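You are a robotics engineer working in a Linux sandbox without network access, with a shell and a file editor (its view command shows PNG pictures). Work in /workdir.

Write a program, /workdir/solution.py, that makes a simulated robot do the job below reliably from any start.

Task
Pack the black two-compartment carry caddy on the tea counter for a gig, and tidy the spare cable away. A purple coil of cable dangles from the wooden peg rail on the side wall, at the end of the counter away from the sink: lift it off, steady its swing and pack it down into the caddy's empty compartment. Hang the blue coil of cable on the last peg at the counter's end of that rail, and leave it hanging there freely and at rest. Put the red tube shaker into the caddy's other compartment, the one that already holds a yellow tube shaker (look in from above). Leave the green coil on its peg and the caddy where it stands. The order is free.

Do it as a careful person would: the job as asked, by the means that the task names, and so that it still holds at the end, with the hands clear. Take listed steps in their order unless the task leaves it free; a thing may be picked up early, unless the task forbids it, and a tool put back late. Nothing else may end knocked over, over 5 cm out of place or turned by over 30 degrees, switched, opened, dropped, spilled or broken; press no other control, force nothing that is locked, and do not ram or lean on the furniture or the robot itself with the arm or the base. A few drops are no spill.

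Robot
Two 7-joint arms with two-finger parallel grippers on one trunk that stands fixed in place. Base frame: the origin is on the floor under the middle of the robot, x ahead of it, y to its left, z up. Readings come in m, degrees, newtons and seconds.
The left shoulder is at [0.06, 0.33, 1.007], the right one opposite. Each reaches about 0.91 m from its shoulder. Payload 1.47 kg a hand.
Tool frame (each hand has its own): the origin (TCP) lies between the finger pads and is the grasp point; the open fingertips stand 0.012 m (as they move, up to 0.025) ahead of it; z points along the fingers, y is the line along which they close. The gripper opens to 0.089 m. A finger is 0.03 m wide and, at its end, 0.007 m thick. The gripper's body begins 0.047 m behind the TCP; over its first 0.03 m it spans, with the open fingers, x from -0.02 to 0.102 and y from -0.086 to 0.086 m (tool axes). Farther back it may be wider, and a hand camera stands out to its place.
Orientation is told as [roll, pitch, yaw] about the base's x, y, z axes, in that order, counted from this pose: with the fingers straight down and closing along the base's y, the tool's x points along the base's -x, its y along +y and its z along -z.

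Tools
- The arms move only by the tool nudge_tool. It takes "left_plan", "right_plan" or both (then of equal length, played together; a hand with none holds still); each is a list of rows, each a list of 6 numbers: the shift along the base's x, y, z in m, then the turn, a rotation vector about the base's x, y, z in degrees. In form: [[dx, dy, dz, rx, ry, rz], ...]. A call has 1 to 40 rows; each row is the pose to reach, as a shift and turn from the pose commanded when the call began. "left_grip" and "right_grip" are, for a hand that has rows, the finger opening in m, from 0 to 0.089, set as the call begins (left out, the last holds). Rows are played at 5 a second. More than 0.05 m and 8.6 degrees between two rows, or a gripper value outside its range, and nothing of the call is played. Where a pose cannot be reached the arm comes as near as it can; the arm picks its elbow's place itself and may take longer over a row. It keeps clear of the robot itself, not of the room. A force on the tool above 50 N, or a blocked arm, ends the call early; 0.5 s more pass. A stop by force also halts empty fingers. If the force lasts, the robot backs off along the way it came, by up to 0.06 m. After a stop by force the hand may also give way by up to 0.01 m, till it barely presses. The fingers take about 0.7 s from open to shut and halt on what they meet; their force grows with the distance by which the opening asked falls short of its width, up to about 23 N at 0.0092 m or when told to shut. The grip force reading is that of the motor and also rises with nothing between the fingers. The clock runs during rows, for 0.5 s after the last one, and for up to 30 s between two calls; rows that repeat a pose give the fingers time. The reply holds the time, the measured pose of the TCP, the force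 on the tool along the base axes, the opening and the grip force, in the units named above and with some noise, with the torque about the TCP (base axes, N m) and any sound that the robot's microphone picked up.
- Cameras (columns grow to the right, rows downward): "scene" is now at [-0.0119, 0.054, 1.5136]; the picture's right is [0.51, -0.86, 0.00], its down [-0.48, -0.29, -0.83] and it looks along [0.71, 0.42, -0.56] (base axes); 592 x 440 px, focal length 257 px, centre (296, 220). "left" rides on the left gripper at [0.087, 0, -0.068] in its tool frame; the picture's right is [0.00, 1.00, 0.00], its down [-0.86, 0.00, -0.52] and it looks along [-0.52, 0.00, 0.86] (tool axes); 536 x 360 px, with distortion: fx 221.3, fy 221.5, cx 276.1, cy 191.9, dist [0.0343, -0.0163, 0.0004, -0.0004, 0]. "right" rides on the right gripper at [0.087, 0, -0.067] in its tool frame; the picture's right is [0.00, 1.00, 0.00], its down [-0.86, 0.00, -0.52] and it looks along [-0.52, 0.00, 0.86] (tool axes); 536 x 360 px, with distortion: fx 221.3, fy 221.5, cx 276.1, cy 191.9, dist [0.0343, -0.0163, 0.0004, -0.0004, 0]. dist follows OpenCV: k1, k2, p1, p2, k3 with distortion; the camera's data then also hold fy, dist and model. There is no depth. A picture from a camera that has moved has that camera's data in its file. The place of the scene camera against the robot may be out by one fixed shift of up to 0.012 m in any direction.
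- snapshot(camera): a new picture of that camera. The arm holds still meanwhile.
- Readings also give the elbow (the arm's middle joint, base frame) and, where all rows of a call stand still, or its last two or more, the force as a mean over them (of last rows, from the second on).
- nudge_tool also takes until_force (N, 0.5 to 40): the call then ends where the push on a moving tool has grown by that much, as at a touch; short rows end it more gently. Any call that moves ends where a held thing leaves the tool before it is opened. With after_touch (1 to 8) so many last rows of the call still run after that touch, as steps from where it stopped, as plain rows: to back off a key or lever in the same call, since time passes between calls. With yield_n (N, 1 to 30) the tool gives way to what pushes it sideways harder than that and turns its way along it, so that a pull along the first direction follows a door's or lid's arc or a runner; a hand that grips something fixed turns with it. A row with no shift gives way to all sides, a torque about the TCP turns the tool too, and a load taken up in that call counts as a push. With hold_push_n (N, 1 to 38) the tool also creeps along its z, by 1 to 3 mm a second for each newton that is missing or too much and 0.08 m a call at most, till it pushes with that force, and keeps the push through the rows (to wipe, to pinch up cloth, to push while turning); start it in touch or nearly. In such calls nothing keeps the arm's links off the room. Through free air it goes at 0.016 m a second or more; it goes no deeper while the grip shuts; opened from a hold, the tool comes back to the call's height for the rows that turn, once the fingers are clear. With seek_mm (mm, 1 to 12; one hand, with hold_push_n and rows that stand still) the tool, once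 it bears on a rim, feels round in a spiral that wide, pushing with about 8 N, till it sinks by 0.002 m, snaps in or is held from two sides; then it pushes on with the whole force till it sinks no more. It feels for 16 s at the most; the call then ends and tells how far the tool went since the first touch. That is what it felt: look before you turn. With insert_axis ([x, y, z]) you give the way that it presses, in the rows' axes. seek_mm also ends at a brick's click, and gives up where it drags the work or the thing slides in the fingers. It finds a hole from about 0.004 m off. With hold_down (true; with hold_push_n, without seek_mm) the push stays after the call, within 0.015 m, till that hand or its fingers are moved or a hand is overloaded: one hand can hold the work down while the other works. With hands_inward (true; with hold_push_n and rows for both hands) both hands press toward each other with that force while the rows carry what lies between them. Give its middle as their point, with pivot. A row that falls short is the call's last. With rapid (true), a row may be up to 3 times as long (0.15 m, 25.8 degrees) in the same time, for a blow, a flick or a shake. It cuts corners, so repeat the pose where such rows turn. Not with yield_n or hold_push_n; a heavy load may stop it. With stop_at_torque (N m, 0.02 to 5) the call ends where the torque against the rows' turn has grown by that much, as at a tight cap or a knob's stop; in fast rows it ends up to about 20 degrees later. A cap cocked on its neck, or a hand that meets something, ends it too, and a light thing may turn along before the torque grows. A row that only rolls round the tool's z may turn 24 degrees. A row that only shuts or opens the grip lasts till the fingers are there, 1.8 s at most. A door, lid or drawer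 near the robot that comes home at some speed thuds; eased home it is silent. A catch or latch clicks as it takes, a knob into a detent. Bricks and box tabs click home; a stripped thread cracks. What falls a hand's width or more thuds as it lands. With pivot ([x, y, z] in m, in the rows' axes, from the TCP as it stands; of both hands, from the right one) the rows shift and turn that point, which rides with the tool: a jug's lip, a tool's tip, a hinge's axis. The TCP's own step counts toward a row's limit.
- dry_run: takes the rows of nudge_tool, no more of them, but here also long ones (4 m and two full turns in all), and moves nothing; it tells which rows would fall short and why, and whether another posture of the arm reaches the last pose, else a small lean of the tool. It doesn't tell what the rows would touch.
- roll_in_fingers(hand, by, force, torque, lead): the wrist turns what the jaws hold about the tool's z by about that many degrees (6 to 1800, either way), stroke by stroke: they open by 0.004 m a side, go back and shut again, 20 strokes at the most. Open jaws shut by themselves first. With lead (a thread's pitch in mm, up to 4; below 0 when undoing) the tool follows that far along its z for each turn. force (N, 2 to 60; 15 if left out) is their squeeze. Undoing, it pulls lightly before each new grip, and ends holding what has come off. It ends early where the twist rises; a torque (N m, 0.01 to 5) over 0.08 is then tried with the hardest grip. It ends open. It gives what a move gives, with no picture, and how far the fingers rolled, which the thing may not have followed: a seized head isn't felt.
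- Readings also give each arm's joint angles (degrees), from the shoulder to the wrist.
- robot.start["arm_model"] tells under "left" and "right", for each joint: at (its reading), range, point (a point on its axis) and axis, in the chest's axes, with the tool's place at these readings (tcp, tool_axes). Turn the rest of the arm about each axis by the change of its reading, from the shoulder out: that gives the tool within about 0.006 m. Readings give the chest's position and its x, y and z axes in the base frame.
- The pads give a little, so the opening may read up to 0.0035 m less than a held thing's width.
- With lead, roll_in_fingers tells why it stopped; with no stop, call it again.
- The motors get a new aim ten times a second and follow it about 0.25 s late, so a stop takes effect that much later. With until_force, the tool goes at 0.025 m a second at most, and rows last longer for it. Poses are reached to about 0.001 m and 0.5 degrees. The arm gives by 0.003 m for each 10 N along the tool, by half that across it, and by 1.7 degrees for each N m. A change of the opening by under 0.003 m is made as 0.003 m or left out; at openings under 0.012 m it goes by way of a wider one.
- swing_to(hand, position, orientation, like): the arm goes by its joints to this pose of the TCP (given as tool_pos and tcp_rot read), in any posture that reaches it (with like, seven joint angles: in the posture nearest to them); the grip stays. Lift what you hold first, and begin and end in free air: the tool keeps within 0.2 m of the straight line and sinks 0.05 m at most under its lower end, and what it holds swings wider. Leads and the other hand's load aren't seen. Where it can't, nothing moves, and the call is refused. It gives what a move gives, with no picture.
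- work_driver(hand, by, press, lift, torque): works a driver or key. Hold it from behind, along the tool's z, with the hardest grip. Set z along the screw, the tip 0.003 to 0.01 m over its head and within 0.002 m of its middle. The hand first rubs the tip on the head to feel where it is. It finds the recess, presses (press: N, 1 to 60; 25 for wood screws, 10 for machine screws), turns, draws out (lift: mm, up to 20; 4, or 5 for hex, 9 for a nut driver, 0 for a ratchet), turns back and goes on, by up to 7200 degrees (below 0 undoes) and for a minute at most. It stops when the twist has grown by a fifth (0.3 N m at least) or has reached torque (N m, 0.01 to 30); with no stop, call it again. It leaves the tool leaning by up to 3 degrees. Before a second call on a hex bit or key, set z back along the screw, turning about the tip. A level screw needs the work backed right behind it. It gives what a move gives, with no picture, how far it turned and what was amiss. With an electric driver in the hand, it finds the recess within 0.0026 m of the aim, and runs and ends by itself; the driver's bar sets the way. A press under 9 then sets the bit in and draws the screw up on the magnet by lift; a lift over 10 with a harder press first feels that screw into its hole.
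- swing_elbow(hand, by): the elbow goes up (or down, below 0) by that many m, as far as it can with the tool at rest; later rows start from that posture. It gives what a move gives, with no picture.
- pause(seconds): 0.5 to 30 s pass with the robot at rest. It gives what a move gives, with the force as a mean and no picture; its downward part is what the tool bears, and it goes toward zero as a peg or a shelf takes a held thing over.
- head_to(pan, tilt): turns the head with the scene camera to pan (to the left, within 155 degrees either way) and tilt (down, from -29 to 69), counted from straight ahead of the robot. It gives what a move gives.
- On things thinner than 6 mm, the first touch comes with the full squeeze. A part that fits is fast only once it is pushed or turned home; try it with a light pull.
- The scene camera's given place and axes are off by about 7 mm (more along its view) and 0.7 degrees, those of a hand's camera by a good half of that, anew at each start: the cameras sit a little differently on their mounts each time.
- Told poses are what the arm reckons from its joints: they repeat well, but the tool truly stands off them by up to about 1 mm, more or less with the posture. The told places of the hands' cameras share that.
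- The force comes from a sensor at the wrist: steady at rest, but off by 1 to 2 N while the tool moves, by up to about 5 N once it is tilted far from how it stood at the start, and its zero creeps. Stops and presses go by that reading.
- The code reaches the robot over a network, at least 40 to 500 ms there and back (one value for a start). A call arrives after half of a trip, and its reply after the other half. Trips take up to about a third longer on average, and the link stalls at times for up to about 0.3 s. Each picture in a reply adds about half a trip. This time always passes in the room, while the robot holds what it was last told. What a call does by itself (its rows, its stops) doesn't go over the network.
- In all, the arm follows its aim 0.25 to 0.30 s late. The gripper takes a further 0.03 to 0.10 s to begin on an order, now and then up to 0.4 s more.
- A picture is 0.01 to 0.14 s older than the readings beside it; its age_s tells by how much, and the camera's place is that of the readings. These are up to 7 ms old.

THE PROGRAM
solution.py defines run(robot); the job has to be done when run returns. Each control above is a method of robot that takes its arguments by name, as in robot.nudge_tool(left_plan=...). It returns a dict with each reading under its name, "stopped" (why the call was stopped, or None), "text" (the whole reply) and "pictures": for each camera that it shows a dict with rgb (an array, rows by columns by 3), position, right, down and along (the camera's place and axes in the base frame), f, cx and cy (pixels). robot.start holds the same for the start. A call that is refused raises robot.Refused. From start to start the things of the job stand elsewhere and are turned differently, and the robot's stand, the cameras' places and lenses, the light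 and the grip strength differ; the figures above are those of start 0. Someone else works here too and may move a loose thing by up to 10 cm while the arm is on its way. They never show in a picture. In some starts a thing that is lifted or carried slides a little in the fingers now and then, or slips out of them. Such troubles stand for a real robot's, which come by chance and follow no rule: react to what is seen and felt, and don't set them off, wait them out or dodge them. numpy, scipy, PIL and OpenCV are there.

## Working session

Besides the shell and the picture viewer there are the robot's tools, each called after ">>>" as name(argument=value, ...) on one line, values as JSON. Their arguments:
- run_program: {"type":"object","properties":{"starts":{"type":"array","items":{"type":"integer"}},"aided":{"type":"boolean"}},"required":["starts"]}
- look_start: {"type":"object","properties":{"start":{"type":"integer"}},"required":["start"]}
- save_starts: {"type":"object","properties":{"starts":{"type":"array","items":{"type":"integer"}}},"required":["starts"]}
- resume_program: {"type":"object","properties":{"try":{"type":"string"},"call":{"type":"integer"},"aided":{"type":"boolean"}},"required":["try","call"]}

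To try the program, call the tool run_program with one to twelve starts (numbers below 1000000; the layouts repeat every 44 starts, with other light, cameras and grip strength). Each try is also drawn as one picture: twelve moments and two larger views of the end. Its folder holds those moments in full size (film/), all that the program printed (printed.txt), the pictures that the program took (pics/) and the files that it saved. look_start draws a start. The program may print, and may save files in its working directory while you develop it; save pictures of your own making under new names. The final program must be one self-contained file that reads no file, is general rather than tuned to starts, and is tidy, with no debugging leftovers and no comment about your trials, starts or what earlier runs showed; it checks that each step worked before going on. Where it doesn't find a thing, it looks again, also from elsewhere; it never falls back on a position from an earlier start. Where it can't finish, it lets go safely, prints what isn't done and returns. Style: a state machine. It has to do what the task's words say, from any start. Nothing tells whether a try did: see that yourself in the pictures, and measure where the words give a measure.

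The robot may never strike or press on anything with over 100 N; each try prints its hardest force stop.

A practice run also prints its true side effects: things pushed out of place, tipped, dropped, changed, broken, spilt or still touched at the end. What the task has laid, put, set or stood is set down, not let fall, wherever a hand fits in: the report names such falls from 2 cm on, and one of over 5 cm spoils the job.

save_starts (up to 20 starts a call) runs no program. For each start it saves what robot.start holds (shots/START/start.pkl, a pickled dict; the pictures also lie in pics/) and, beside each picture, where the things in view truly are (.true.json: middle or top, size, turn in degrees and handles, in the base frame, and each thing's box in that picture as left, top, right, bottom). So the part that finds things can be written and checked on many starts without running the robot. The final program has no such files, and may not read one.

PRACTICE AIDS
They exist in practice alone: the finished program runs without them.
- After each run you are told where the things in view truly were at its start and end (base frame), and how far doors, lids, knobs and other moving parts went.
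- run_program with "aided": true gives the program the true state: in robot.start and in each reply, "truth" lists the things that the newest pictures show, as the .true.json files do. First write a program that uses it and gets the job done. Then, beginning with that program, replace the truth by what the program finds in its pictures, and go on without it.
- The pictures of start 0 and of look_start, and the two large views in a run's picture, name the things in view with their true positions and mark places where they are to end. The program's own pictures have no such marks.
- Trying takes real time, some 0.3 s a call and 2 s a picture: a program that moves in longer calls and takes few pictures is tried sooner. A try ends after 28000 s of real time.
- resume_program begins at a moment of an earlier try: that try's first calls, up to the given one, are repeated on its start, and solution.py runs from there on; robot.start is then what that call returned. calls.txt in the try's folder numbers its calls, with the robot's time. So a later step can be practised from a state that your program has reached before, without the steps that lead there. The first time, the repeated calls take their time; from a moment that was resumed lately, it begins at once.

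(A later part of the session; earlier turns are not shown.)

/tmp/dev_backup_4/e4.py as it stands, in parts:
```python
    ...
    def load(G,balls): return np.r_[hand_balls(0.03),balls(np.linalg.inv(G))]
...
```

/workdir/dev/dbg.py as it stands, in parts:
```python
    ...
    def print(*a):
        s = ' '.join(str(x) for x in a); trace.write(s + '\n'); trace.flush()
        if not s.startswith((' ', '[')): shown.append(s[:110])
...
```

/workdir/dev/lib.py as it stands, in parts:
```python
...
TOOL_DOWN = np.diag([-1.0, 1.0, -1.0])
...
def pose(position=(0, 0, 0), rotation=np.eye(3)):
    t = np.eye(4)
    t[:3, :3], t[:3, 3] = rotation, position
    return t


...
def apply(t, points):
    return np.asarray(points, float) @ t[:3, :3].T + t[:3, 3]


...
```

>>> run_program(starts=[137,144,146,160,149,163,136,133,141,164,138,140], aided=true)

```text
start 137: the program ran to its end; ended at 319 s after 117 calls; force stops 0; side effects: none; picture: runs/021_start137/film.png
truly, at the start (base frame, m): coiled cable middle [0.42, 0.496, 1.297], turned 0.0 degrees; coiled cable middle [0.62, 0.265, 0.921], turned 180.0 degrees; tube shaker middle [0.859, 0.248, 0.97], turned 147.0 degrees; tube shaker middle [0.57, 0.063, 0.974], turned 176.0 degrees
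truly, at the end (base frame, m): coiled cable middle [0.737, -0.034, 0.995], turned 149.0 degrees; caddy top [0.703, -0.081, 0.914], turned -94.0 degrees; coiled cable middle [0.42, 0.481, 1.299], turned -179.0 degrees; right cable peg top [0.42, 0.455, 1.374], turned 0.0 degrees; tube shaker middle [0.582, -0.092, 0.974], turned -173.0 degrees; carry caddy middle [0.645, -0.077, 1.015], turned -94.0 degrees; tube shaker middle [0.57, 0.063, 0.974], turned 176.0 degrees; coffee machine pod lever middle [0.876, 0.13, 1.145], turned to -0.0 degrees (shut 0.0, open 95.0)
truly, parts that move: coffee machine pod lever turns from 0 (shut) to 95 (open) degrees: -0 at the start, -0 to -0 on the way, -0 at the end; kettle switch turns from 0 (shut) to 14 (open) degrees: -0 at the start, -0 to -0 on the way, -0 at the end; kettle lid turns from 0 (shut) to 82 (open) degrees: -0 at the start, -0 to -0 on the way, -0 at the end; top tea counter drawer slides from 0 (shut) to 475 (open) mm: 0 at the start, 0 to 0 on the way, 0 at the end; second tea counter drawer slides from 0 (shut) to 475 (open) mm: 0 at the start, 0 to 0 on the way, 0 at the end
done

start 144: the program ran to its end; ended at 502 s after 158 calls; force stops 0; side effects: none; picture: runs/021_start144/film.png
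truly, at the start (base frame, m): coiled cable middle [0.42, 0.496, 1.297], turned 0.0 degrees; coiled cable middle [0.666, 0.373, 0.921], turned -166.0 degrees; tube shaker middle [0.83, 0.001, 0.97], turned 94.0 degrees
truly, at the end (base frame, m): coiled cable middle [0.583, -0.002, 1.0], turned -117.0 degrees; caddy top [0.575, -0.014, 0.914], turned 90.0 degrees; coiled cable middle [0.423, 0.484, 1.299], turned -12.0 degrees; right cable peg top [0.42, 0.455, 1.374], turned 0.0 degrees; tube shaker middle [0.818, -0.05, 0.934], turned -169.0 degrees; caddy top [0.692, -0.014, 0.914], turned 90.0 degrees; carry caddy middle [0.634, -0.014, 1.015], turned 90.0 degrees; coffee machine pod lever middle [0.835, 0.106, 1.145], turned to -0.0 degrees (shut 0.0, open 95.0); tube shaker middle [0.718, -0.148, 0.974], turned 0.0 degrees
truly, parts that move: coffee machine pod lever turns from 0 (shut) to 95 (open) degrees: -0 at the start, -0 to -0 on the way, -0 at the end; kettle switch turns from 0 (shut) to 14 (open) degrees: -0 at the start, -0 to -0 on the way, -0 at the end; kettle lid turns from 0 (shut) to 82 (open) degrees: -0 at the start, -0 to -0 on the way, -0 at the end; coffee machine brew button slides from 0 (shut) to 2 (open) mm: -0 at the start, -0 to -0 on the way, -0 at the end; top tea counter drawer slides from 0 (shut) to 475 (open) mm: 0 at the start, 0 to 0 on the way, 0 at the end; second tea counter drawer slides from 0 (shut) to 475 (open) mm: 0 at the start, 0 to 0 on the way, 0 at the end
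carry (red): stopped in row 7 (right hand): the held thing left the tool; the commanded pose is now the measur | no arm reaches the red thing with a grasp that is of use | no arm reaches the red thing with a grasp that is of use | not done: the red shaker isn't in the yellow shaker's compartment

start 146: the program ran to its end; ended at 403 s after 124 calls; force stops 0; side effects: none; picture: runs/021_start146/film.png
truly, at the start (base frame, m): coiled cable middle [0.42, 0.496, 1.297], turned 0.0 degrees; coiled cable middle [0.63, 0.365, 0.921], turned 180.0 degrees; tube shaker middle [0.828, 0.285, 0.97], turned -164.0 degrees
truly, at the end (base frame, m): coiled cable middle [0.582, 0.061, 0.998], turned -42.0 degrees; caddy top [0.575, 0.055, 0.914], turned 90.0 degrees; coiled cable middle [0.419, 0.473, 1.302], turned -179.0 degrees; right cable peg top [0.42, 0.455, 1.374], turned 0.0 degrees; tube shaker middle [0.716, 0.121, 0.974], turned 150.0 degrees; caddy top [0.692, 0.055, 0.914], turned 90.0 degrees; carry caddy middle [0.633, 0.055, 1.015], turned 90.0 degrees; tube shaker middle [0.717, -0.079, 0.974], turned 0.0 degrees
truly, parts that move: coffee machine pod lever turns from 0 (shut) to 95 (open) degrees: -0 at the start, -0 to -0 on the way, -0 at the end; kettle switch turns from 0 (shut) to 14 (open) degrees: -0 at the start, -0 to -0 on the way, -0 at the end; kettle lid turns from 0 (shut) to 82 (open) degrees: -0 at the start, -0 to -0 on the way, -0 at the end; top tea counter drawer slides from 0 (shut) to 475 (open) mm: 0 at the start, 0 to 0 on the way, 0 at the end; second tea counter drawer slides from 0 (shut) to 475 (open) mm: 0 at the start, 0 to 0 on the way, 0 at the end
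take (purple): stopped in row 5 (left hand): the force on the tool changed by as much as was asked; the comman | done

start 160: the program ran to its end; ended at 328 s after 111 calls; force stops 0; side effects: none; picture: runs/021_start160/film.png
truly, at the start (base frame, m): coiled cable middle [0.648, 0.054, 1.297], turned -45.0 degrees; caddy top [0.364, -0.449, 0.914], turned 45.0 degrees; coiled cable middle [0.612, -0.253, 0.921], turned -53.0 degrees; right cable peg top [0.619, 0.025, 1.374], turned -45.0 degrees; tube shaker middle [0.702, -0.452, 0.97], turned -50.0 degrees; coiled cable middle [0.323, 0.379, 1.297], turned -45.0 degrees; carry caddy middle [0.405, -0.49, 1.015], turned 45.0 degrees; coffee machine pod lever middle [0.633, -0.549, 1.145], turned to -0.0 degrees (shut 0.0, open 95.0); tube shaker middle [0.37, -0.645, 0.974], turned -45.0 degrees
truly, at the end (base frame, m): coiled cable middle [0.367, -0.452, 0.996], turned 65.0 degrees; caddy top [0.364, -0.449, 0.914], turned 45.0 degrees; coiled cable middle [0.638, 0.046, 1.3], turned -47.0 degrees; right cable peg top [0.619, 0.025, 1.374], turned -45.0 degrees; tube shaker middle [0.45, -0.531, 0.974], turned 157.0 degrees; coiled cable middle [0.323, 0.379, 1.297], turned -45.0 degrees; carry caddy middle [0.405, -0.49, 1.015], turned 45.0 degrees; coffee machine pod lever middle [0.633, -0.549, 1.145], turned to -0.0 degrees (shut 0.0, open 95.0); tube shaker middle [0.37, -0.645, 0.974], turned -45.0 degrees
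truly, parts that move: coffee machine pod lever turns from 0 (shut) to 95 (open) degrees: -0 at the start, -0 to -0 on the way, -0 at the end; kettle switch turns from 0 (shut) to 14 (open) degrees: -0 at the start, -0 to -0 on the way, -0 at the end; kettle lid turns from 0 (shut) to 82 (open) degrees: -0 at the start, -0 to -0 on the way, -0 at the end; top tea counter drawer slides from 0 (shut) to 475 (open) mm: 0 at the start, 0 to 0 on the way, 0 at the end; second tea counter drawer slides from 0 (shut) to 475 (open) mm: 0 at the start, 0 to 0 on the way, 0 at the end
done

start 149: the program ran to its end; ended at 439 s after 160 calls; force stops 0; side effects: none; picture: runs/021_start149/film.png
truly, at the start (base frame, m): coiled cable middle [0.42, 0.496, 1.297], turned 0.0 degrees; caddy top [0.666, -0.011, 0.914], turned 1.0 degrees; coiled cable middle [0.616, 0.33, 0.921], turned -3.0 degrees; tube shaker middle [0.637, 0.163, 0.97], turned 112.0 degrees; caddy top [0.668, -0.128, 0.914], turned 1.0 degrees; tube shaker middle [0.535, -0.156, 0.974], turned -89.0 degrees
truly, at the end (base frame, m): coiled cable middle [0.65, -0.038, 1.0], turned 6.0 degrees; caddy top [0.657, -0.026, 0.914], turned 7.0 degrees; coiled cable middle [0.419, 0.476, 1.302], turned 0.0 degrees; right cable peg top [0.42, 0.455, 1.374], turned 0.0 degrees; tube shaker middle [0.691, -0.113, 0.974], turned -168.0 degrees; caddy top [0.672, -0.142, 0.914], turned 7.0 degrees; carry caddy middle [0.665, -0.084, 1.015], turned 7.0 degrees; tube shaker middle [0.542, -0.186, 0.974], turned -83.0 degrees; coffee machine pod lever middle [0.835, 0.162, 1.145], turned to -0.0 degrees (shut 0.0, open 95.0)
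truly, parts that move: coffee machine pod lever turns from 0 (shut) to 95 (open) degrees: -0 at the start, -0 to -0 on the way, -0 at the end; kettle switch turns from 0 (shut) to 14 (open) degrees: -0 at the start, -0 to -0 on the way, -0 at the end; kettle lid turns from 0 (shut) to 82 (open) degrees: -0 at the start, -0 to -0 on the way, -0 at the end; top tea counter drawer slides from 0 (shut) to 475 (open) mm: 0 at the start, 0 to 0 on the way, 0 at the end; second tea counter drawer slides from 0 (shut) to 475 (open) mm: 0 at the start, 0 to 0 on the way, 0 at the end
lower (purple): stopped in row 6 (left hand): the force on the tool changed by as much as was asked; the comma | lower (purple): stopped in row 6 (left hand): the force on the tool changed by as much as was asked; the comma | lower (purple): stopped in row 9 (left hand): the force on the tool changed by as much as was asked; the comma | ..5.. | done

start 163: the program ran to its end; ended at 331 s after 126 calls; force stops 0; side effects: none; picture: runs/021_start163/film.png
truly, at the start (base frame, m): coiled cable middle [0.446, -0.37, 1.297], turned -90.0 degrees; coiled cable middle [0.367, -0.589, 0.921], turned 180.0 degrees; right cable peg top [0.405, -0.37, 1.374], turned -90.0 degrees; tube shaker middle [0.344, -0.758, 0.97], turned 59.0 degrees; coffee machine pod lever middle [0.128, -0.785, 1.145], turned to -0.0 degrees (shut 0.0, open 95.0); coffee machine brew button middle [0.128, -0.898, 1.137], slid to -0.0 (shut 0.0, open 0.002); coiled cable middle [0.446, 0.09, 1.297], turned -90.0 degrees; coffee machine middle [0.128, -0.878, 1.022], turned 180.0 degrees; kettle lid middle [0.383, -0.899, 1.125], turned to -0.0 degrees (shut 0.0, open 82.0); kettle switch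 middle [0.331, -0.801, 0.948], turned to -0.0 degrees (shut 0.0, open 14.0); carry caddy middle [0.008, -0.583, 1.015], turned 0.0 degrees; kettle middle [0.355, -0.898, 1.024], turned 180.0 degrees; mug middle [0.12, -0.99, 1.467], turned -155.0 degrees; tube shaker middle [-0.126, -0.667, 0.974], turned -90.0 degrees; mug middle [-0.03, -0.99, 1.467], turned -120.0 degrees; kettle base middle [0.386, -0.898, 0.921], turned 180.0 degrees
truly, at the end (base frame, m): coiled cable middle [0.006, -0.541, 1.0], turned -130.0 degrees; caddy top [0.008, -0.525, 0.914], turned 0.0 degrees; coiled cable middle [0.425, -0.368, 1.301], turned -92.0 degrees; tube shaker middle [0.03, -0.651, 0.974], turned -113.0 degrees; caddy top [0.008, -0.642, 0.914], turned 0.0 degrees; coiled cable middle [0.446, 0.09, 1.297], turned -90.0 degrees; carry caddy middle [0.008, -0.583, 1.015], turned 0.0 degrees; coffee machine pod lever middle [0.128, -0.785, 1.145], turned to -0.0 degrees (shut 0.0, open 95.0); tube shaker middle [-0.126, -0.668, 0.974], turned -90.0 degrees
truly, parts that move: coffee machine pod lever turns from 0 (shut) to 95 (open) degrees: -0 at the start, -0 to -0 on the way, -0 at the end; coffee machine brew button slides from 0 (shut) to 2 (open) mm: -0 at the start, -0 to -0 on the way, -0 at the end; kettle lid turns from 0 (shut) to 82 (open) degrees: -0 at the start, -0 to -0 on the way, -0 at the end; kettle switch turns from 0 (shut) to 14 (open) degrees: -0 at the start, -0 to -0 on the way, -0 at the end; top tea counter drawer slides from 0 (shut) to 475 (open) mm: 0 at the start, 0 to 0 on the way, 0 at the end; second tea counter drawer slides from 0 (shut) to 475 (open) mm: 0 at the start, 0 to 0 on the way, 0 at the end
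done

start 136: the program ran to its end; ended at 345 s after 125 calls; force stops 0; side effects: none; picture: runs/021_start136/film.png
truly, at the start (base frame, m): coiled cable middle [0.648, 0.054, 1.297], turned -45.0 degrees; caddy top [0.435, -0.421, 0.914], turned 45.0 degrees; coiled cable middle [0.726, -0.186, 0.921], turned 111.0 degrees; right cable peg top [0.619, 0.025, 1.374], turned -45.0 degrees; tube shaker middle [0.942, -0.255, 0.97], turned -25.0 degrees; coiled cable middle [0.323, 0.379, 1.297], turned -45.0 degrees; carry caddy middle [0.477, -0.463, 1.015], turned 45.0 degrees; tube shaker middle [0.441, -0.617, 0.974], turned -45.0 degrees; coffee machine pod lever middle [0.704, -0.521, 1.145], turned to -0.0 degrees (shut 0.0, open 95.0)
truly, at the end (base frame, m): coiled cable middle [0.439, -0.438, 1.002], turned -158.0 degrees; caddy top [0.435, -0.421, 0.914], turned 45.0 degrees; coiled cable middle [0.636, 0.039, 1.301], turned 131.0 degrees; right cable peg top [0.619, 0.025, 1.374], turned -45.0 degrees; tube shaker middle [0.538, -0.498, 0.974], turned -70.0 degrees; caddy top [0.518, -0.504, 0.914], turned 45.0 degrees; coiled cable middle [0.323, 0.379, 1.297], turned -45.0 degrees; carry caddy middle [0.477, -0.463, 1.015], turned 45.0 degrees; coffee machine pod lever middle [0.704, -0.521, 1.145], turned to -0.0 degrees (shut 0.0, open 95.0); tube shaker middle [0.442, -0.617, 0.974], turned -45.0 degrees
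truly, parts that move: coffee machine pod lever turns from 0 (shut) to 95 (open) degrees: -0 at the start, -0 to -0 on the way, -0 at the end; top tea counter drawer slides from 0 (shut) to 475 (open) mm: 0 at the start, 0 to 0 on the way, 0 at the end; kettle switch turns from 0 (shut) to 14 (open) degrees: -0 at the start, -0 to -0 on the way, -0 at the end; kettle lid turns from 0 (shut) to 82 (open) degrees: -0 at the start, -0 to -0 on the way, -0 at the end; second tea counter drawer slides from 0 (shut) to 475 (open) mm: 0 at the start, 0 to 0 on the way, 0 at the end
done

start 133: the program ran to its end; ended at 283 s after 102 calls; force stops 0; side effects: none; picture: runs/021_start133/film.png
truly, at the start (base frame, m): coiled cable middle [0.719, 0.054, 1.297], turned -45.0 degrees; coiled cable middle [0.762, -0.199, 0.921], turned 135.0 degrees; right cable peg top [0.689, 0.025, 1.374], turned -45.0 degrees; tube shaker middle [0.897, -0.287, 0.97], turned -78.0 degrees; coiled cable middle [0.393, 0.379, 1.297], turned -45.0 degrees; carry caddy middle [0.545, -0.421, 1.015], turned 45.0 degrees; tube shaker middle [0.51, -0.575, 0.974], turned -45.0 degrees
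truly, at the end (base frame, m): coiled cable middle [0.513, -0.389, 1.0], turned 100.0 degrees; caddy top [0.504, -0.38, 0.914], turned 45.0 degrees; coiled cable middle [0.699, 0.034, 1.302], turned 134.0 degrees; right cable peg top [0.689, 0.025, 1.374], turned -45.0 degrees; tube shaker middle [0.592, -0.48, 0.974], turned 41.0 degrees; caddy top [0.587, -0.462, 0.914], turned 45.0 degrees; coiled cable middle [0.393, 0.379, 1.297], turned -45.0 degrees; carry caddy middle [0.545, -0.421, 1.015], turned 45.0 degrees; coffee machine pod lever middle [0.773, -0.479, 1.145], turned to -0.0 degrees (shut 0.0, open 95.0); tube shaker middle [0.51, -0.575, 0.974], turned -45.0 degrees
truly, parts that move: coffee machine pod lever turns from 0 (shut) to 95 (open) degrees: -0 at the start, -0 to -0 on the way, -0 at the end; kettle switch turns from 0 (shut) to 14 (open) degrees: -0 at the start, -0 to -0 on the way, -0 at the end; kettle lid turns from 0 (shut) to 82 (open) degrees: -0 at the start, -0 to -0 on the way, -0 at the end; coffee machine brew button slides from 0 (shut) to 2 (open) mm: -0 at the start, -0 to -0 on the way, -0 at the end; top tea counter drawer slides from 0 (shut) to 475 (open) mm: 0 at the start, 0 to 0 on the way, 0 at the end; second tea counter drawer slides from 0 (shut) to 475 (open) mm: 0 at the start, 0 to 0 on the way, 0 at the end
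done

start 141: the program ran to its end; ended at 246 s after 64 calls; force stops 0; side effects: none; picture: runs/021_start141/film.png
truly, at the start (base frame, m): coiled cable middle [0.86, 0.337, 1.297], turned -45.0 degrees; caddy top [0.599, -0.143, 0.914], turned 45.0 degrees; coiled cable middle [0.906, 0.073, 0.921], turned -32.0 degrees; right cable peg top [0.831, 0.308, 1.374], turned -45.0 degrees; tube shaker middle [1.034, -0.043, 0.97], turned -40.0 degrees; tube shaker middle [0.605, -0.338, 0.974], turned -45.0 degrees; carry caddy middle [0.641, -0.184, 1.015], turned 45.0 degrees
truly, at the end (base frame, m): coiled cable middle [0.618, -0.144, 1.002], turned 55.0 degrees; caddy top [0.6, -0.143, 0.914], turned 45.0 degrees; coiled cable middle [0.906, 0.073, 0.921], turned -32.0 degrees; right cable peg top [0.831, 0.308, 1.374], turned -45.0 degrees; tube shaker middle [1.034, -0.043, 0.97], turned -40.0 degrees; carry caddy middle [0.641, -0.185, 1.015], turned 45.0 degrees; coffee machine pod lever middle [0.868, -0.242, 1.145], turned to -0.0 degrees (shut 0.0, open 95.0); tube shaker middle [0.606, -0.339, 0.974], turned -45.0 degrees
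truly, parts that move: coffee machine pod lever turns from 0 (shut) to 95 (open) degrees: -0 at the start, -0 to -0 on the way, -0 at the end; kettle switch turns from 0 (shut) to 14 (open) degrees: -0 at the start, -0 to -0 on the way, -0 at the end; coffee machine brew button slides from 0 (shut) to 2 (open) mm: -0 at the start, -0 to -0 on the way, -0 at the end; top tea counter drawer slides from 0 (shut) to 475 (open) mm: 0 at the start, 0 to 0 on the way, 0 at the end; kettle lid turns from 0 (shut) to 82 (open) degrees: -0 at the start, -0 to -0 on the way, -0 at the end
no arm reaches the blue thing with a grasp that is of use | no arm reaches the blue thing with a grasp that is of use | no arm reaches the blue thing with a grasp that is of use | ..7.. | not done: the blue coil doesn't hang on the last peg; the red shaker isn't in the yellow shaker's compartment

start 164: the program ran to its end; ended at 286 s after 79 calls; force stops 0; side effects: none; picture: runs/021_start164/film.png
truly, at the start (base frame, m): coiled cable middle [0.86, 0.337, 1.297], turned -45.0 degrees; caddy top [0.586, -0.156, 0.914], turned 45.0 degrees; coiled cable middle [0.856, 0.074, 0.921], turned 42.0 degrees; right cable peg top [0.831, 0.308, 1.374], turned -45.0 degrees; tube shaker middle [1.011, -0.034, 0.97], turned 131.0 degrees; tube shaker middle [0.592, -0.352, 0.974], turned -45.0 degrees; carry caddy middle [0.627, -0.197, 1.015], turned 45.0 degrees
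truly, at the end (base frame, m): coiled cable middle [0.61, -0.153, 1.001], turned 45.0 degrees; caddy top [0.586, -0.156, 0.914], turned 45.0 degrees; coiled cable middle [0.846, 0.323, 1.302], turned 133.0 degrees; right cable peg top [0.831, 0.308, 1.374], turned -45.0 degrees; tube shaker middle [1.011, -0.034, 0.97], turned 131.0 degrees; carry caddy middle [0.628, -0.198, 1.015], turned 45.0 degrees; tube shaker middle [0.592, -0.352, 0.974], turned -45.0 degrees; coffee machine pod lever middle [0.855, -0.256, 1.145], turned to -0.0 degrees (shut 0.0, open 95.0)
truly, parts that move: coffee machine pod lever turns from 0 (shut) to 95 (open) degrees: -0 at the start, -0 to -0 on the way, -0 at the end; kettle switch turns from 0 (shut) to 14 (open) degrees: -0 at the start, -0 to -0 on the way, -0 at the end; coffee machine brew button slides from 0 (shut) to 2 (open) mm: -0 at the start, -0 to -0 on the way, -0 at the end; top tea counter drawer slides from 0 (shut) to 475 (open) mm: 0 at the start, 0 to 0 on the way, 0 at the end; kettle lid turns from 0 (shut) to 82 (open) degrees: -0 at the start, -0 to -0 on the way, -0 at the end; second tea counter drawer slides from 0 (shut) to 475 (open) mm: 0 at the start, 0 to 0 on the way, 0 at the end
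no arm reaches the red thing with a grasp that is of use | no arm reaches the red thing with a grasp that is of use | no arm reaches the red thing with a grasp that is of use | not done: the red shaker isn't in the yellow shaker's compartment

start 138: the program ran to its end; ended at 375 s after 126 calls; force stops 0; side effects: none; picture: runs/021_start138/film.png
truly, at the start (base frame, m): coiled cable middle [0.37, 0.496, 1.297], turned 0.0 degrees; coiled cable middle [0.58, 0.246, 0.921], turned 180.0 degrees; right cable peg top [0.37, 0.455, 1.374], turned 0.0 degrees; tube shaker middle [0.747, 0.4, 0.97], turned -61.0 degrees; tube shaker middle [0.667, -0.198, 0.974], turned 0.0 degrees; carry caddy middle [0.583, -0.064, 1.015], turned 90.0 degrees
truly, at the end (base frame, m): coiled cable middle [0.538, -0.037, 1.004], turned -112.0 degrees; caddy top [0.525, -0.064, 0.914], turned 90.0 degrees; coiled cable middle [0.368, 0.464, 1.302], turned -178.0 degrees; right cable peg top [0.37, 0.455, 1.374], turned 0.0 degrees; tube shaker middle [0.663, 0.021, 0.974], turned 56.0 degrees; carry caddy middle [0.583, -0.064, 1.015], turned 90.0 degrees; coffee machine pod lever middle [0.785, 0.056, 1.145], turned to -0.0 degrees (shut 0.0, open 95.0); tube shaker middle [0.668, -0.198, 0.974], turned 0.0 degrees
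truly, parts that move: coffee machine pod lever turns from 0 (shut) to 95 (open) degrees: -0 at the start, -0 to -0 on the way, -0 at the end; kettle lid turns from 0 (shut) to 82 (open) degrees: -0 at the start, -0 to -0 on the way, -0 at the end; kettle switch turns from 0 (shut) to 14 (open) degrees: -0 at the start, -0 to -0 on the way, -0 at the end; coffee machine brew button slides from 0 (shut) to 2 (open) mm: -0 at the start, -0 to -0 on the way, -0 at the end; top tea counter drawer slides from 0 (shut) to 475 (open) mm: 0 at the start, 0 to 0 on the way, 0 at the end; second tea counter drawer slides from 0 (shut) to 475 (open) mm: 0 at the start, 0 to 0 on the way, 0 at the end
done

start 140: the program ran to its end; ended at 486 s after 153 calls; force stops 0; side effects: none; picture: runs/021_start140/film.png
truly, at the start (base frame, m): coiled cable middle [0.42, 0.496, 1.297], turned 0.0 degrees; coiled cable middle [0.63, 0.369, 0.921], turned 180.0 degrees; tube shaker middle [0.802, 0.425, 0.97], turned -7.0 degrees
truly, at the end (base frame, m): coiled cable middle [0.601, 0.013, 1.004], turned -58.0 degrees; caddy top [0.579, 0.061, 0.914], turned 89.0 degrees; coiled cable middle [0.421, 0.482, 1.301], turned -176.0 degrees; right cable peg top [0.42, 0.455, 1.374], turned 0.0 degrees; tube shaker middle [0.722, 0.109, 0.974], turned -20.0 degrees; carry caddy middle [0.638, 0.06, 1.015], turned 89.0 degrees; coffee machine pod lever middle [0.835, 0.179, 1.145], turned to -0.0 degrees (shut 0.0, open 95.0); tube shaker middle [0.72, -0.076, 0.974], turned -1.0 degrees
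truly, parts that move: coffee machine pod lever turns from 0 (shut) to 95 (open) degrees: -0 at the start, -0 to -0 on the way, -0 at the end; kettle switch turns from 0 (shut) to 14 (open) degrees: -0 at the start, -0 to -0 on the way, -0 at the end; top tea counter drawer slides from 0 (shut) to 475 (open) mm: 0 at the start, 0 to 0 on the way, 0 at the end; kettle lid turns from 0 (shut) to 82 (open) degrees: -0 at the start, -0 to -0 on the way, -0 at the end; second tea counter drawer slides from 0 (shut) to 475 (open) mm: 0 at the start, 0 to 0 on the way, 0 at the end
done
```

```bash
cd /workdir; cat runs/021_start149/trace.txt | cut -c1-150 | head -90
```

```text
[orient t=0 call 0]
[survey t=0 call 0]
   caddy [-1.  3.  0.] 1.0 0.79 0.99
[choose t=30 call 11] cpu 22 mem 312
[plan t=30 call 11]
   plan purple left 0.38 0
[approach t=30 call 11]
   approach [-9.  6. -4.]
   approach [-0. -0.  0.]
[take t=66 call 19]
   there 0.31 0.53
   width 0.0288
[steady t=83 call 25]
   in hand [0. 0. 0.] [-0.  0. -0.]
   caddy [-0.  0.  0.] 0.0 0.77 1.0
[carry t=85 call 28] cpu 34 mem 320
   in hand [-2. -5. -1.] [-1.  8.  1.]
[lower t=99 call 30]
lower (purple): stopped in row 6 (left hand): the force on the tool changed by as much as was asked; the commanded pose now lies on the row's line, as
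[recover t=105 call 32]
[steady t=105 call 32]
   in hand [-2. -3. -1.] [-0.  5.  1.]
   caddy [ -6. -18.   0.] 3.0 0.72 1.0
[carry t=107 call 35] cpu 40 mem 320
   in hand [-1. -2. -2.] [1. 8. 2.]
[lower t=113 call 37]
lower (purple): stopped in row 6 (left hand): the force on the tool changed by as much as was asked; the commanded pose now lies on the row's line, as
[recover t=119 call 39]
[steady t=119 call 39]
   in hand [-3. -3. -0.] [-1.  7.  0.]
   caddy [ -5. -17.   0.] 4.0 0.74 0.99
[carry t=120 call 42] cpu 44 mem 320
   in hand [-1. -2. -2.] [-0.  8.  1.]
[lower t=133 call 44]
lower (purple): stopped in row 9 (left hand): the force on the tool changed by as much as was asked; the commanded pose now lies on the row's line, as
[recover t=141 call 46]
[steady t=141 call 46]
   in hand [ 1. -1. -3.] [1. 3. 1.]
   caddy [ -6. -14.   0.] 4.0 0.82 0.9
[carry t=143 call 49] cpu 48 mem 320
   in hand [ 1.  2. -3.] [ 2. -0.  2.]
[lower t=148 call 51]
lower (purple): stopped in row 10 (left hand): the force on the tool changed by as much as was asked; the commanded pose now lies on the row's line, a
[recover t=156 call 53]
[steady t=156 call 53]
   in hand [ 1.  2. -2.] [2. 1. 2.]
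   caddy [ -6. -15.   0.] 3.0 0.82 0.95
[carry t=158 call 56] cpu 51 mem 320
   in hand [-5. -4.  3.] [-2.  3. -2.]
[lower t=177 call 61]
   lower True 0.0297 0.0 [ 0.1  0.2 -2.5]
   lower True 0.014 0.0 [ 0.   0.3 -2.6]
   lower True 0.0011 0.0 [-0.2  0.2 -3. ]
[release t=189 call 65]
   out 2.6 0.0637
   out 2.7 0.0637
   rest [ 30. -25. -11.] True
   rest [ 0. -0. -2.] True
[choose t=201 call 72] cpu 58 mem 321
[plan t=201 call 72]
   plan blue left 0.0 0
[approach t=201 call 72]
   approach [-5. -0.  0.]
   approach [0. 0. 0.]
[take t=220 call 78]
   there 0.46 0.66
   width 0.0227
[steady t=235 call 85]
   in hand [-0.  0.  2.] [-1.  1.  0.]
[carry t=236 call 87] cpu 69 mem 337
   in hand [-1.  0.  2.] [-1.  1.  0.]
[lower t=248 call 90]
   lower True 0.0093 0 [ 0.2 -0.3 -2.1]
   lower True 0.0086 0 [ 0.1 -0.1  0.1]
[release t=257 call 93]
   out 2.5 0.0637
   rest [-3.  3. -6.] True
   rest [ 0. -0.  0.] True
[choose t=269 call 99] cpu 75 mem 338
[plan t=269 call 99]
   plan red right 0.76 0
[approach t=302 call 102]
   approach [ 2. -0.  0.]
[take t=316 call 106]
   there 0.51 0.88
   width 0.0474
[steady t=330 call 113]
   in hand [26.  0. 40.] [0. 1. 0.]
[put_back t=332 call 115]
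[lower t=332 call 115]
```

View /workdir/runs/021_start149/film.png

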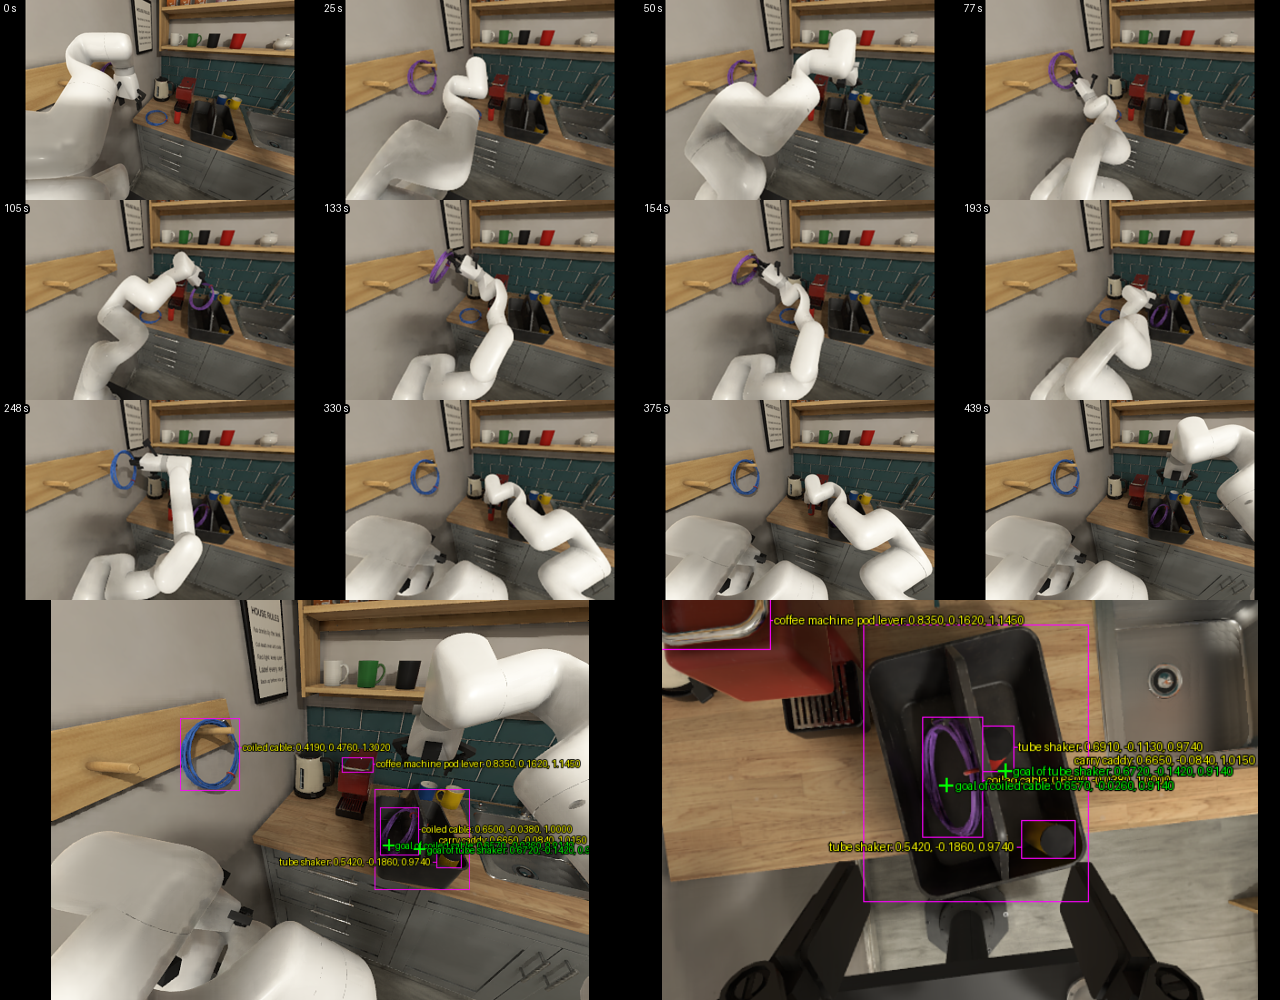

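```bash
cd /workdir/dev; cat r18.py; python r18.py ../runs/021_start149 25 40 2>&1 | cut -c1-220; cat ../runs/021_start149/calls.txt | sed -n 28,36p | cut -c1-200
```

```text
import sys
from dl import *
f='../runs/'+sys.argv[1]; c0,c1=int(sys.argv[2]),int(sys.argv[3]); s=int(f.split('start')[1])%44
st,log,states=pickle.load(open(f+'/log.pkl','rb')); S=[x for x in states if x[1]<=c0][-1]; h=S[3]; C=np.linalg.inv(S[5]['caddy']) if len(sys.argv)<5 else np.linalg.inv(true_room(s)); pics=[]
for i in range(c0,c1+1):
    n,k,r=log[i-1]
    if n=='snapshot': pics.append(i); continue
    T=C@pose(r[h+'_tool_pos'],Rotation.from_euler('xyz',r[h+'_tcp_rot'],degrees=True).as_matrix()@TOOL_DOWN)
    print(i,n[:6],'p',T[:3,3],'z',np.round(T[:3,2],2),'y',np.round(T[:3,1],2),'F',r[h+'_ft_force'],'o',r[h+'_opening'],(r['stopped'] or '')[:30])
if pics: sheet(f,pics,scale=1,cols=min(3,len(pics)))
25 nudge_ p [-0.423 -0.17   0.403] z [-0.7   0.36  0.62] y [ 0.01  0.86 -0.5 ] F [0.2, 0.0, -1.8] o 0.0272 
26 pause p [-0.424 -0.17   0.403] z [-0.7   0.37  0.62] y [ 0.01  0.86 -0.5 ] F [0.2, -0.1, -1.8] o 0.0272 
29 nudge_ p [-0.055  0.039  0.31 ] z [ 0.56  0.49 -0.67] y [0.19 0.71 0.67] F [0.2, 1.5, -0.7] o 0.0259 
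31 nudge_ p [-0.053  0.038  0.26 ] z [ 0.56  0.49 -0.67] y [0.18 0.71 0.68] F [-0.5, 0.5, -1.2] o 0.0259 stopped in row 6 (left hand): 
32 nudge_ p [-0.054  0.039  0.309] z [ 0.56  0.51 -0.65] y [0.17 0.7  0.69] F [-0.3, 0.1, -2.4] o 0.0256 
33 pause p [-0.054  0.04   0.309] z [ 0.56  0.51 -0.65] y [0.17 0.7  0.69] F [-0.1, 0.1, -2.3] o 0.0256 
36 nudge_ p [-0.053  0.06   0.309] z [ 0.56  0.5  -0.66] y [0.18 0.71 0.68] F [0.0, -0.3, -2.2] o 0.0256 
38 nudge_ p [-0.055  0.061  0.26 ] z [ 0.56  0.5  -0.66] y [0.18 0.71 0.68] F [0.0, 0.4, -1.3] o 0.0256 stopped in row 6 (left hand): 
39 nudge_ p [-0.053  0.061  0.309] z [ 0.56  0.5  -0.66] y [0.18 0.7  0.69] F [-0.1, 0.1, -2.3] o 0.0256 
40 pause p [-0.053  0.061  0.309] z [ 0.56  0.5  -0.66] y [0.18 0.7  0.69] F [-0.1, 0.1, -2.5] o 0.0256 
28 85.6 s snapshot
29 99.4 s nudge_tool
30 99.7 s snapshot
31 103.1 s nudge_tool
32 105.2 s nudge_tool
33 107.0 s pause
34 107.2 s snapshot
35 107.8 s snapshot
36 112.7 s nudge_tool
```

View /tmp/m.png

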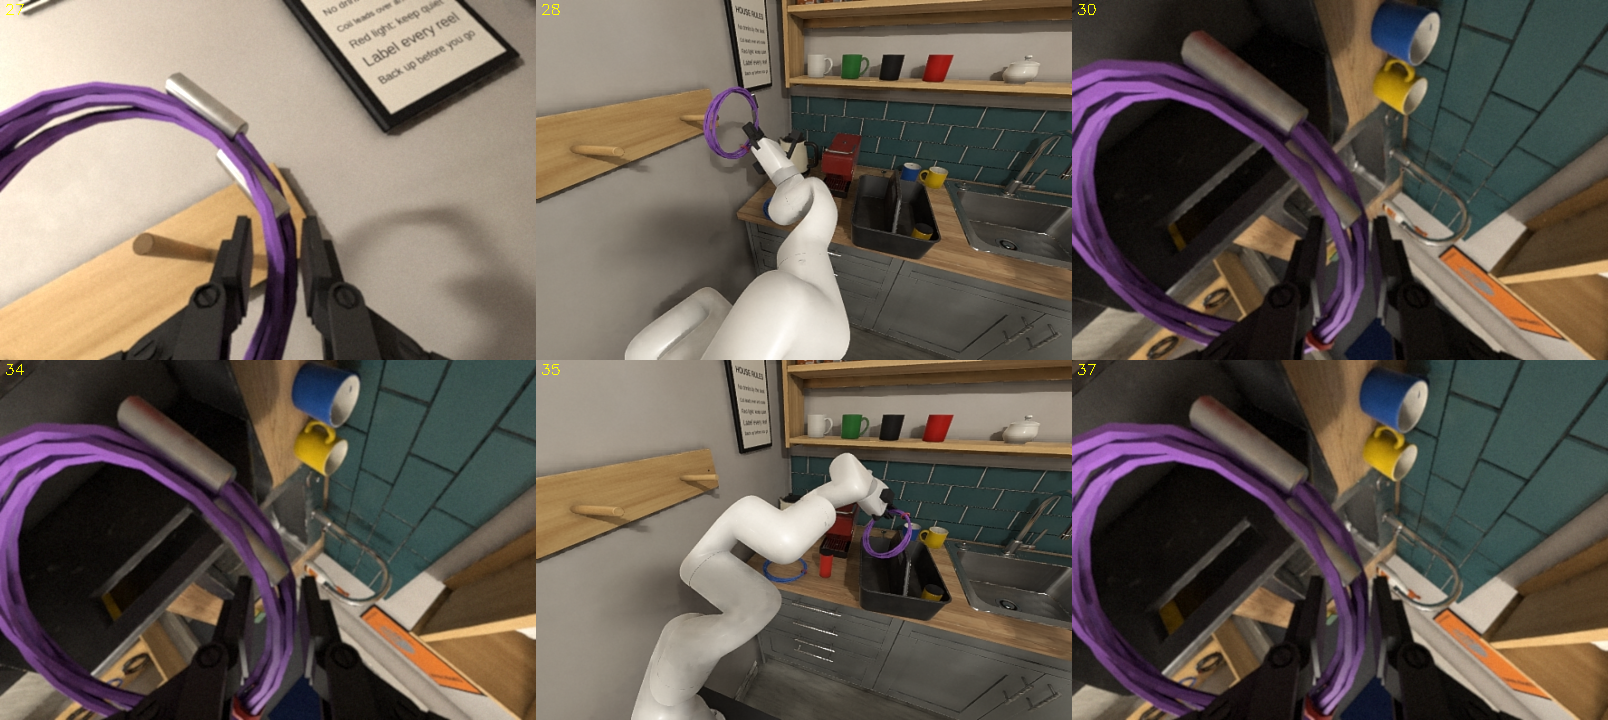

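```bash
cd /workdir/dev; cat > h1.py <<'E'
import sys
from dl import *
f='../runs/'+sys.argv[1]
st,log,states=pickle.load(open(f+'/log.pkl','rb'))
last=st
for i,(n,k,r) in enumerate(log[:int(sys.argv[3])]):
    if 'left_tool_pos' in r: last=r
    if n=='snapshot' and i>=int(sys.argv[2]):
        S=[x for x in states if x[1]<=i][-1]; h=S[3]
        T=pose(last[h+'_tool_pos'],Rotation.from_euler('xyz',last[h+'_tcp_rot'],degrees=True).as_matrix()@TOOL_DOWN)
        for t in r['truth']:
            if t['name']=='coiled cable' and 'centre' in t and np.linalg.norm(t['centre']-T[:3,3])<0.13:
                print(i+1,S[0],k['camera'],'true in tool',apply(np.linalg.inv(T),t['centre']),'believed',np.linalg.inv(S[4])[:3,3],'open',last[h+'_opening'],'g in tool',-T[2,:3],{a:t[a] for a in t if a in('yaw','tilt')})
E
python h1.py 021_start149 18 66
```

```text
19 approach left true in tool [-0.005 -0.085  0.089] believed [-0.005 -0.086  0.005] open 0.0518 g in tool [-0.602  0.503 -0.621] {'yaw': 0.0, 'tilt': 89}
21 take left true in tool [-0.004 -0.084 -0.   ] believed [-0.005 -0.086  0.005] open 0.0518 g in tool [-0.61   0.499 -0.616] {'yaw': 0.0, 'tilt': 89}
23 take left true in tool [ 0.002 -0.082  0.004] believed [-0.005 -0.086  0.005] open 0.0288 g in tool [-0.612  0.495 -0.617] {'yaw': 1.0, 'tilt': 89}
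27 steady left true in tool [-0.001 -0.082  0.005] believed [-0.005 -0.086  0.005] open 0.0272 g in tool [-0.606  0.504 -0.616] {'yaw': -5.0, 'tilt': 95}
28 steady scene true in tool [-0.001 -0.082  0.005] believed [-0.005 -0.086  0.005] open 0.0272 g in tool [-0.606  0.504 -0.616] {'yaw': -5.0, 'tilt': 95}
30 carry left true in tool [-0.007 -0.081  0.026] believed [-0.005 -0.086  0.005] open 0.0259 g in tool [ 0.306 -0.674  0.672] {'yaw': 31.0, 'tilt': 58}
34 steady left true in tool [-0.007 -0.082  0.022] believed [-0.005 -0.086  0.005] open 0.0256 g in tool [ 0.306 -0.694  0.652] {'yaw': 29.0, 'tilt': 61}
35 steady scene true in tool [-0.007 -0.082  0.022] believed [-0.005 -0.086  0.005] open 0.0256 g in tool [ 0.306 -0.694  0.652] {'yaw': 29.0, 'tilt': 61}
37 carry left true in tool [-0.006 -0.081  0.022] believed [-0.005 -0.086  0.005] open 0.0256 g in tool [ 0.311 -0.683  0.661] {'yaw': 29.0, 'tilt': 60}
41 steady left true in tool [-0.007 -0.081  0.022] believed [-0.005 -0.086  0.005] open 0.0256 g in tool [ 0.306 -0.687  0.659] {'yaw': 29.0, 'tilt': 60}
42 steady scene true in tool [-0.007 -0.081  0.022] believed [-0.005 -0.086  0.005] open 0.0256 g in tool [ 0.306 -0.687  0.659] {'yaw': 29.0, 'tilt': 60}
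44 carry left true in tool [-0.008 -0.081  0.021] believed [-0.005 -0.086  0.005] open 0.025 g in tool [-0.614 -0.498 -0.612] {'yaw': -63.0, 'tilt': 123}
48 steady left true in tool [-0.009 -0.082  0.018] believed [-0.005 -0.086  0.005] open 0.025 g in tool [-0.614 -0.501 -0.61 ] {'yaw': -63.0, 'tilt': 119}
49 steady scene true in tool [-0.009 -0.082  0.018] believed [-0.005 -0.086  0.005] open 0.025 g in tool [-0.614 -0.501 -0.61 ] {'yaw': -63.0, 'tilt': 119}
51 carry left true in tool [-0.009 -0.081  0.014] believed [-0.005 -0.086  0.005] open 0.0227 g in tool [-0.679 -0.259 -0.686] {'yaw': -50.0, 'tilt': 122}
55 steady left true in tool [-0.008 -0.08   0.015] believed [-0.005 -0.086  0.005] open 0.0227 g in tool [-0.681 -0.259 -0.685] {'yaw': -49.0, 'tilt': 121}
56 steady scene true in tool [-0.008 -0.08   0.015] believed [-0.005 -0.086  0.005] open 0.0227 g in tool [-0.681 -0.259 -0.685] {'yaw': -49.0, 'tilt': 121}
61 carry left true in tool [-0.011 -0.081  0.022] believed [-0.005 -0.086  0.005] open 0.0227 g in tool [ 0.165 -0.837  0.521] {'yaw': 30.0, 'tilt': 72}
```

```bash
cd /workdir/dev; cat g3.py; cat g4.py; du -sh ../runs; df -h /workdir | tail -1
```

```text
from dl import *
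import glob
# in-hand shaker pictures with truth
D=[]
for f in sorted(glob.glob('../runs/019*')+glob.glob('../runs/020*')+glob.glob('../runs/017*')):
    try: st,log,states=pickle.load(open(f+'/log.pkl','rb'))
    except Exception: continue
    last=st; ref=None
    for i,(n,k,r) in enumerate(log):
        if 'left_tool_pos' in r: last=r
        S=[x for x in states if x[1]<=i][-1]
        if n=='snapshot' and S[2]=='red' and k['camera']==S[3] and S[0] in('take','steady','carry') and 0.04<last[S[3]+'_opening']<0.052:
            h=S[3]; T=pose(last[h+'_tool_pos'],Rotation.from_euler('xyz',last[h+'_tcp_rot'],degrees=True).as_matrix()@TOOL_DOWN)
            ts=[t for t in r['truth'] if t['name']=='tube shaker']
            if not ts: continue
            t=min(ts,key=lambda t:np.linalg.norm(t['centre']-T[:3,3]))
            if S[0]=='take': ref=len(D); G=[x for x in states if x[1]>i][0][4]
            D.append(dict(f=f[8:],call=i+1,state=S[0],cam=h,pic=r['pictures'][h],gains=white_balance(st['pictures'][h]['rgb']),balls=robot_balls(st,last),scene=S[5],T=T,true=apply(np.linalg.inv(T),t['centre']),tilt=t['tilt'],G=G,ref=ref))
pickle.dump(D,open('/tmp/held.pkl','wb')); print(len(D))
from dl import *
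D=pickle.load(open('/tmp/held.pkl','rb'))
def view(d):
    sc=Scene.__new__(Scene); sc.__dict__.update(d['scene']); return sc.prepare([View(d['cam'],d['pic'],d['gains'],d['balls'])])[0]
E=[]
for i,d in enumerate(D):
    v=view(d)
    if d['state']=='take':
        f=trace_shaker(v,d['T']@np.linalg.inv(d['G']),d['T']); d['looks']=np.linalg.inv(d['G']) if f is None else np.linalg.inv(d['T'])@f; continue
    r=D[d['ref']]; f=trace_shaker(v,d['T']@r['looks'],d['T']); slide=1000*(d['true']-r['true'])
    if f is None: print(d['f'],d['call'],'none',slide.round()); continue
    f=np.linalg.inv(d['T'])@f; s,sp=difference(r['looks'],f); e=1000*s-slide; E.append(np.linalg.norm(e))
    if np.linalg.norm(slide)>6 or np.linalg.norm(e)>6: print(d['f'],d['call'],'slide',slide.round(),'est',(1000*s).round(),sp.round())
print(len(E),np.percentile(E,[50,90,97,100]))
3.7G	../runs
/dev/vda        252G  5.7G   76G   7% /
```

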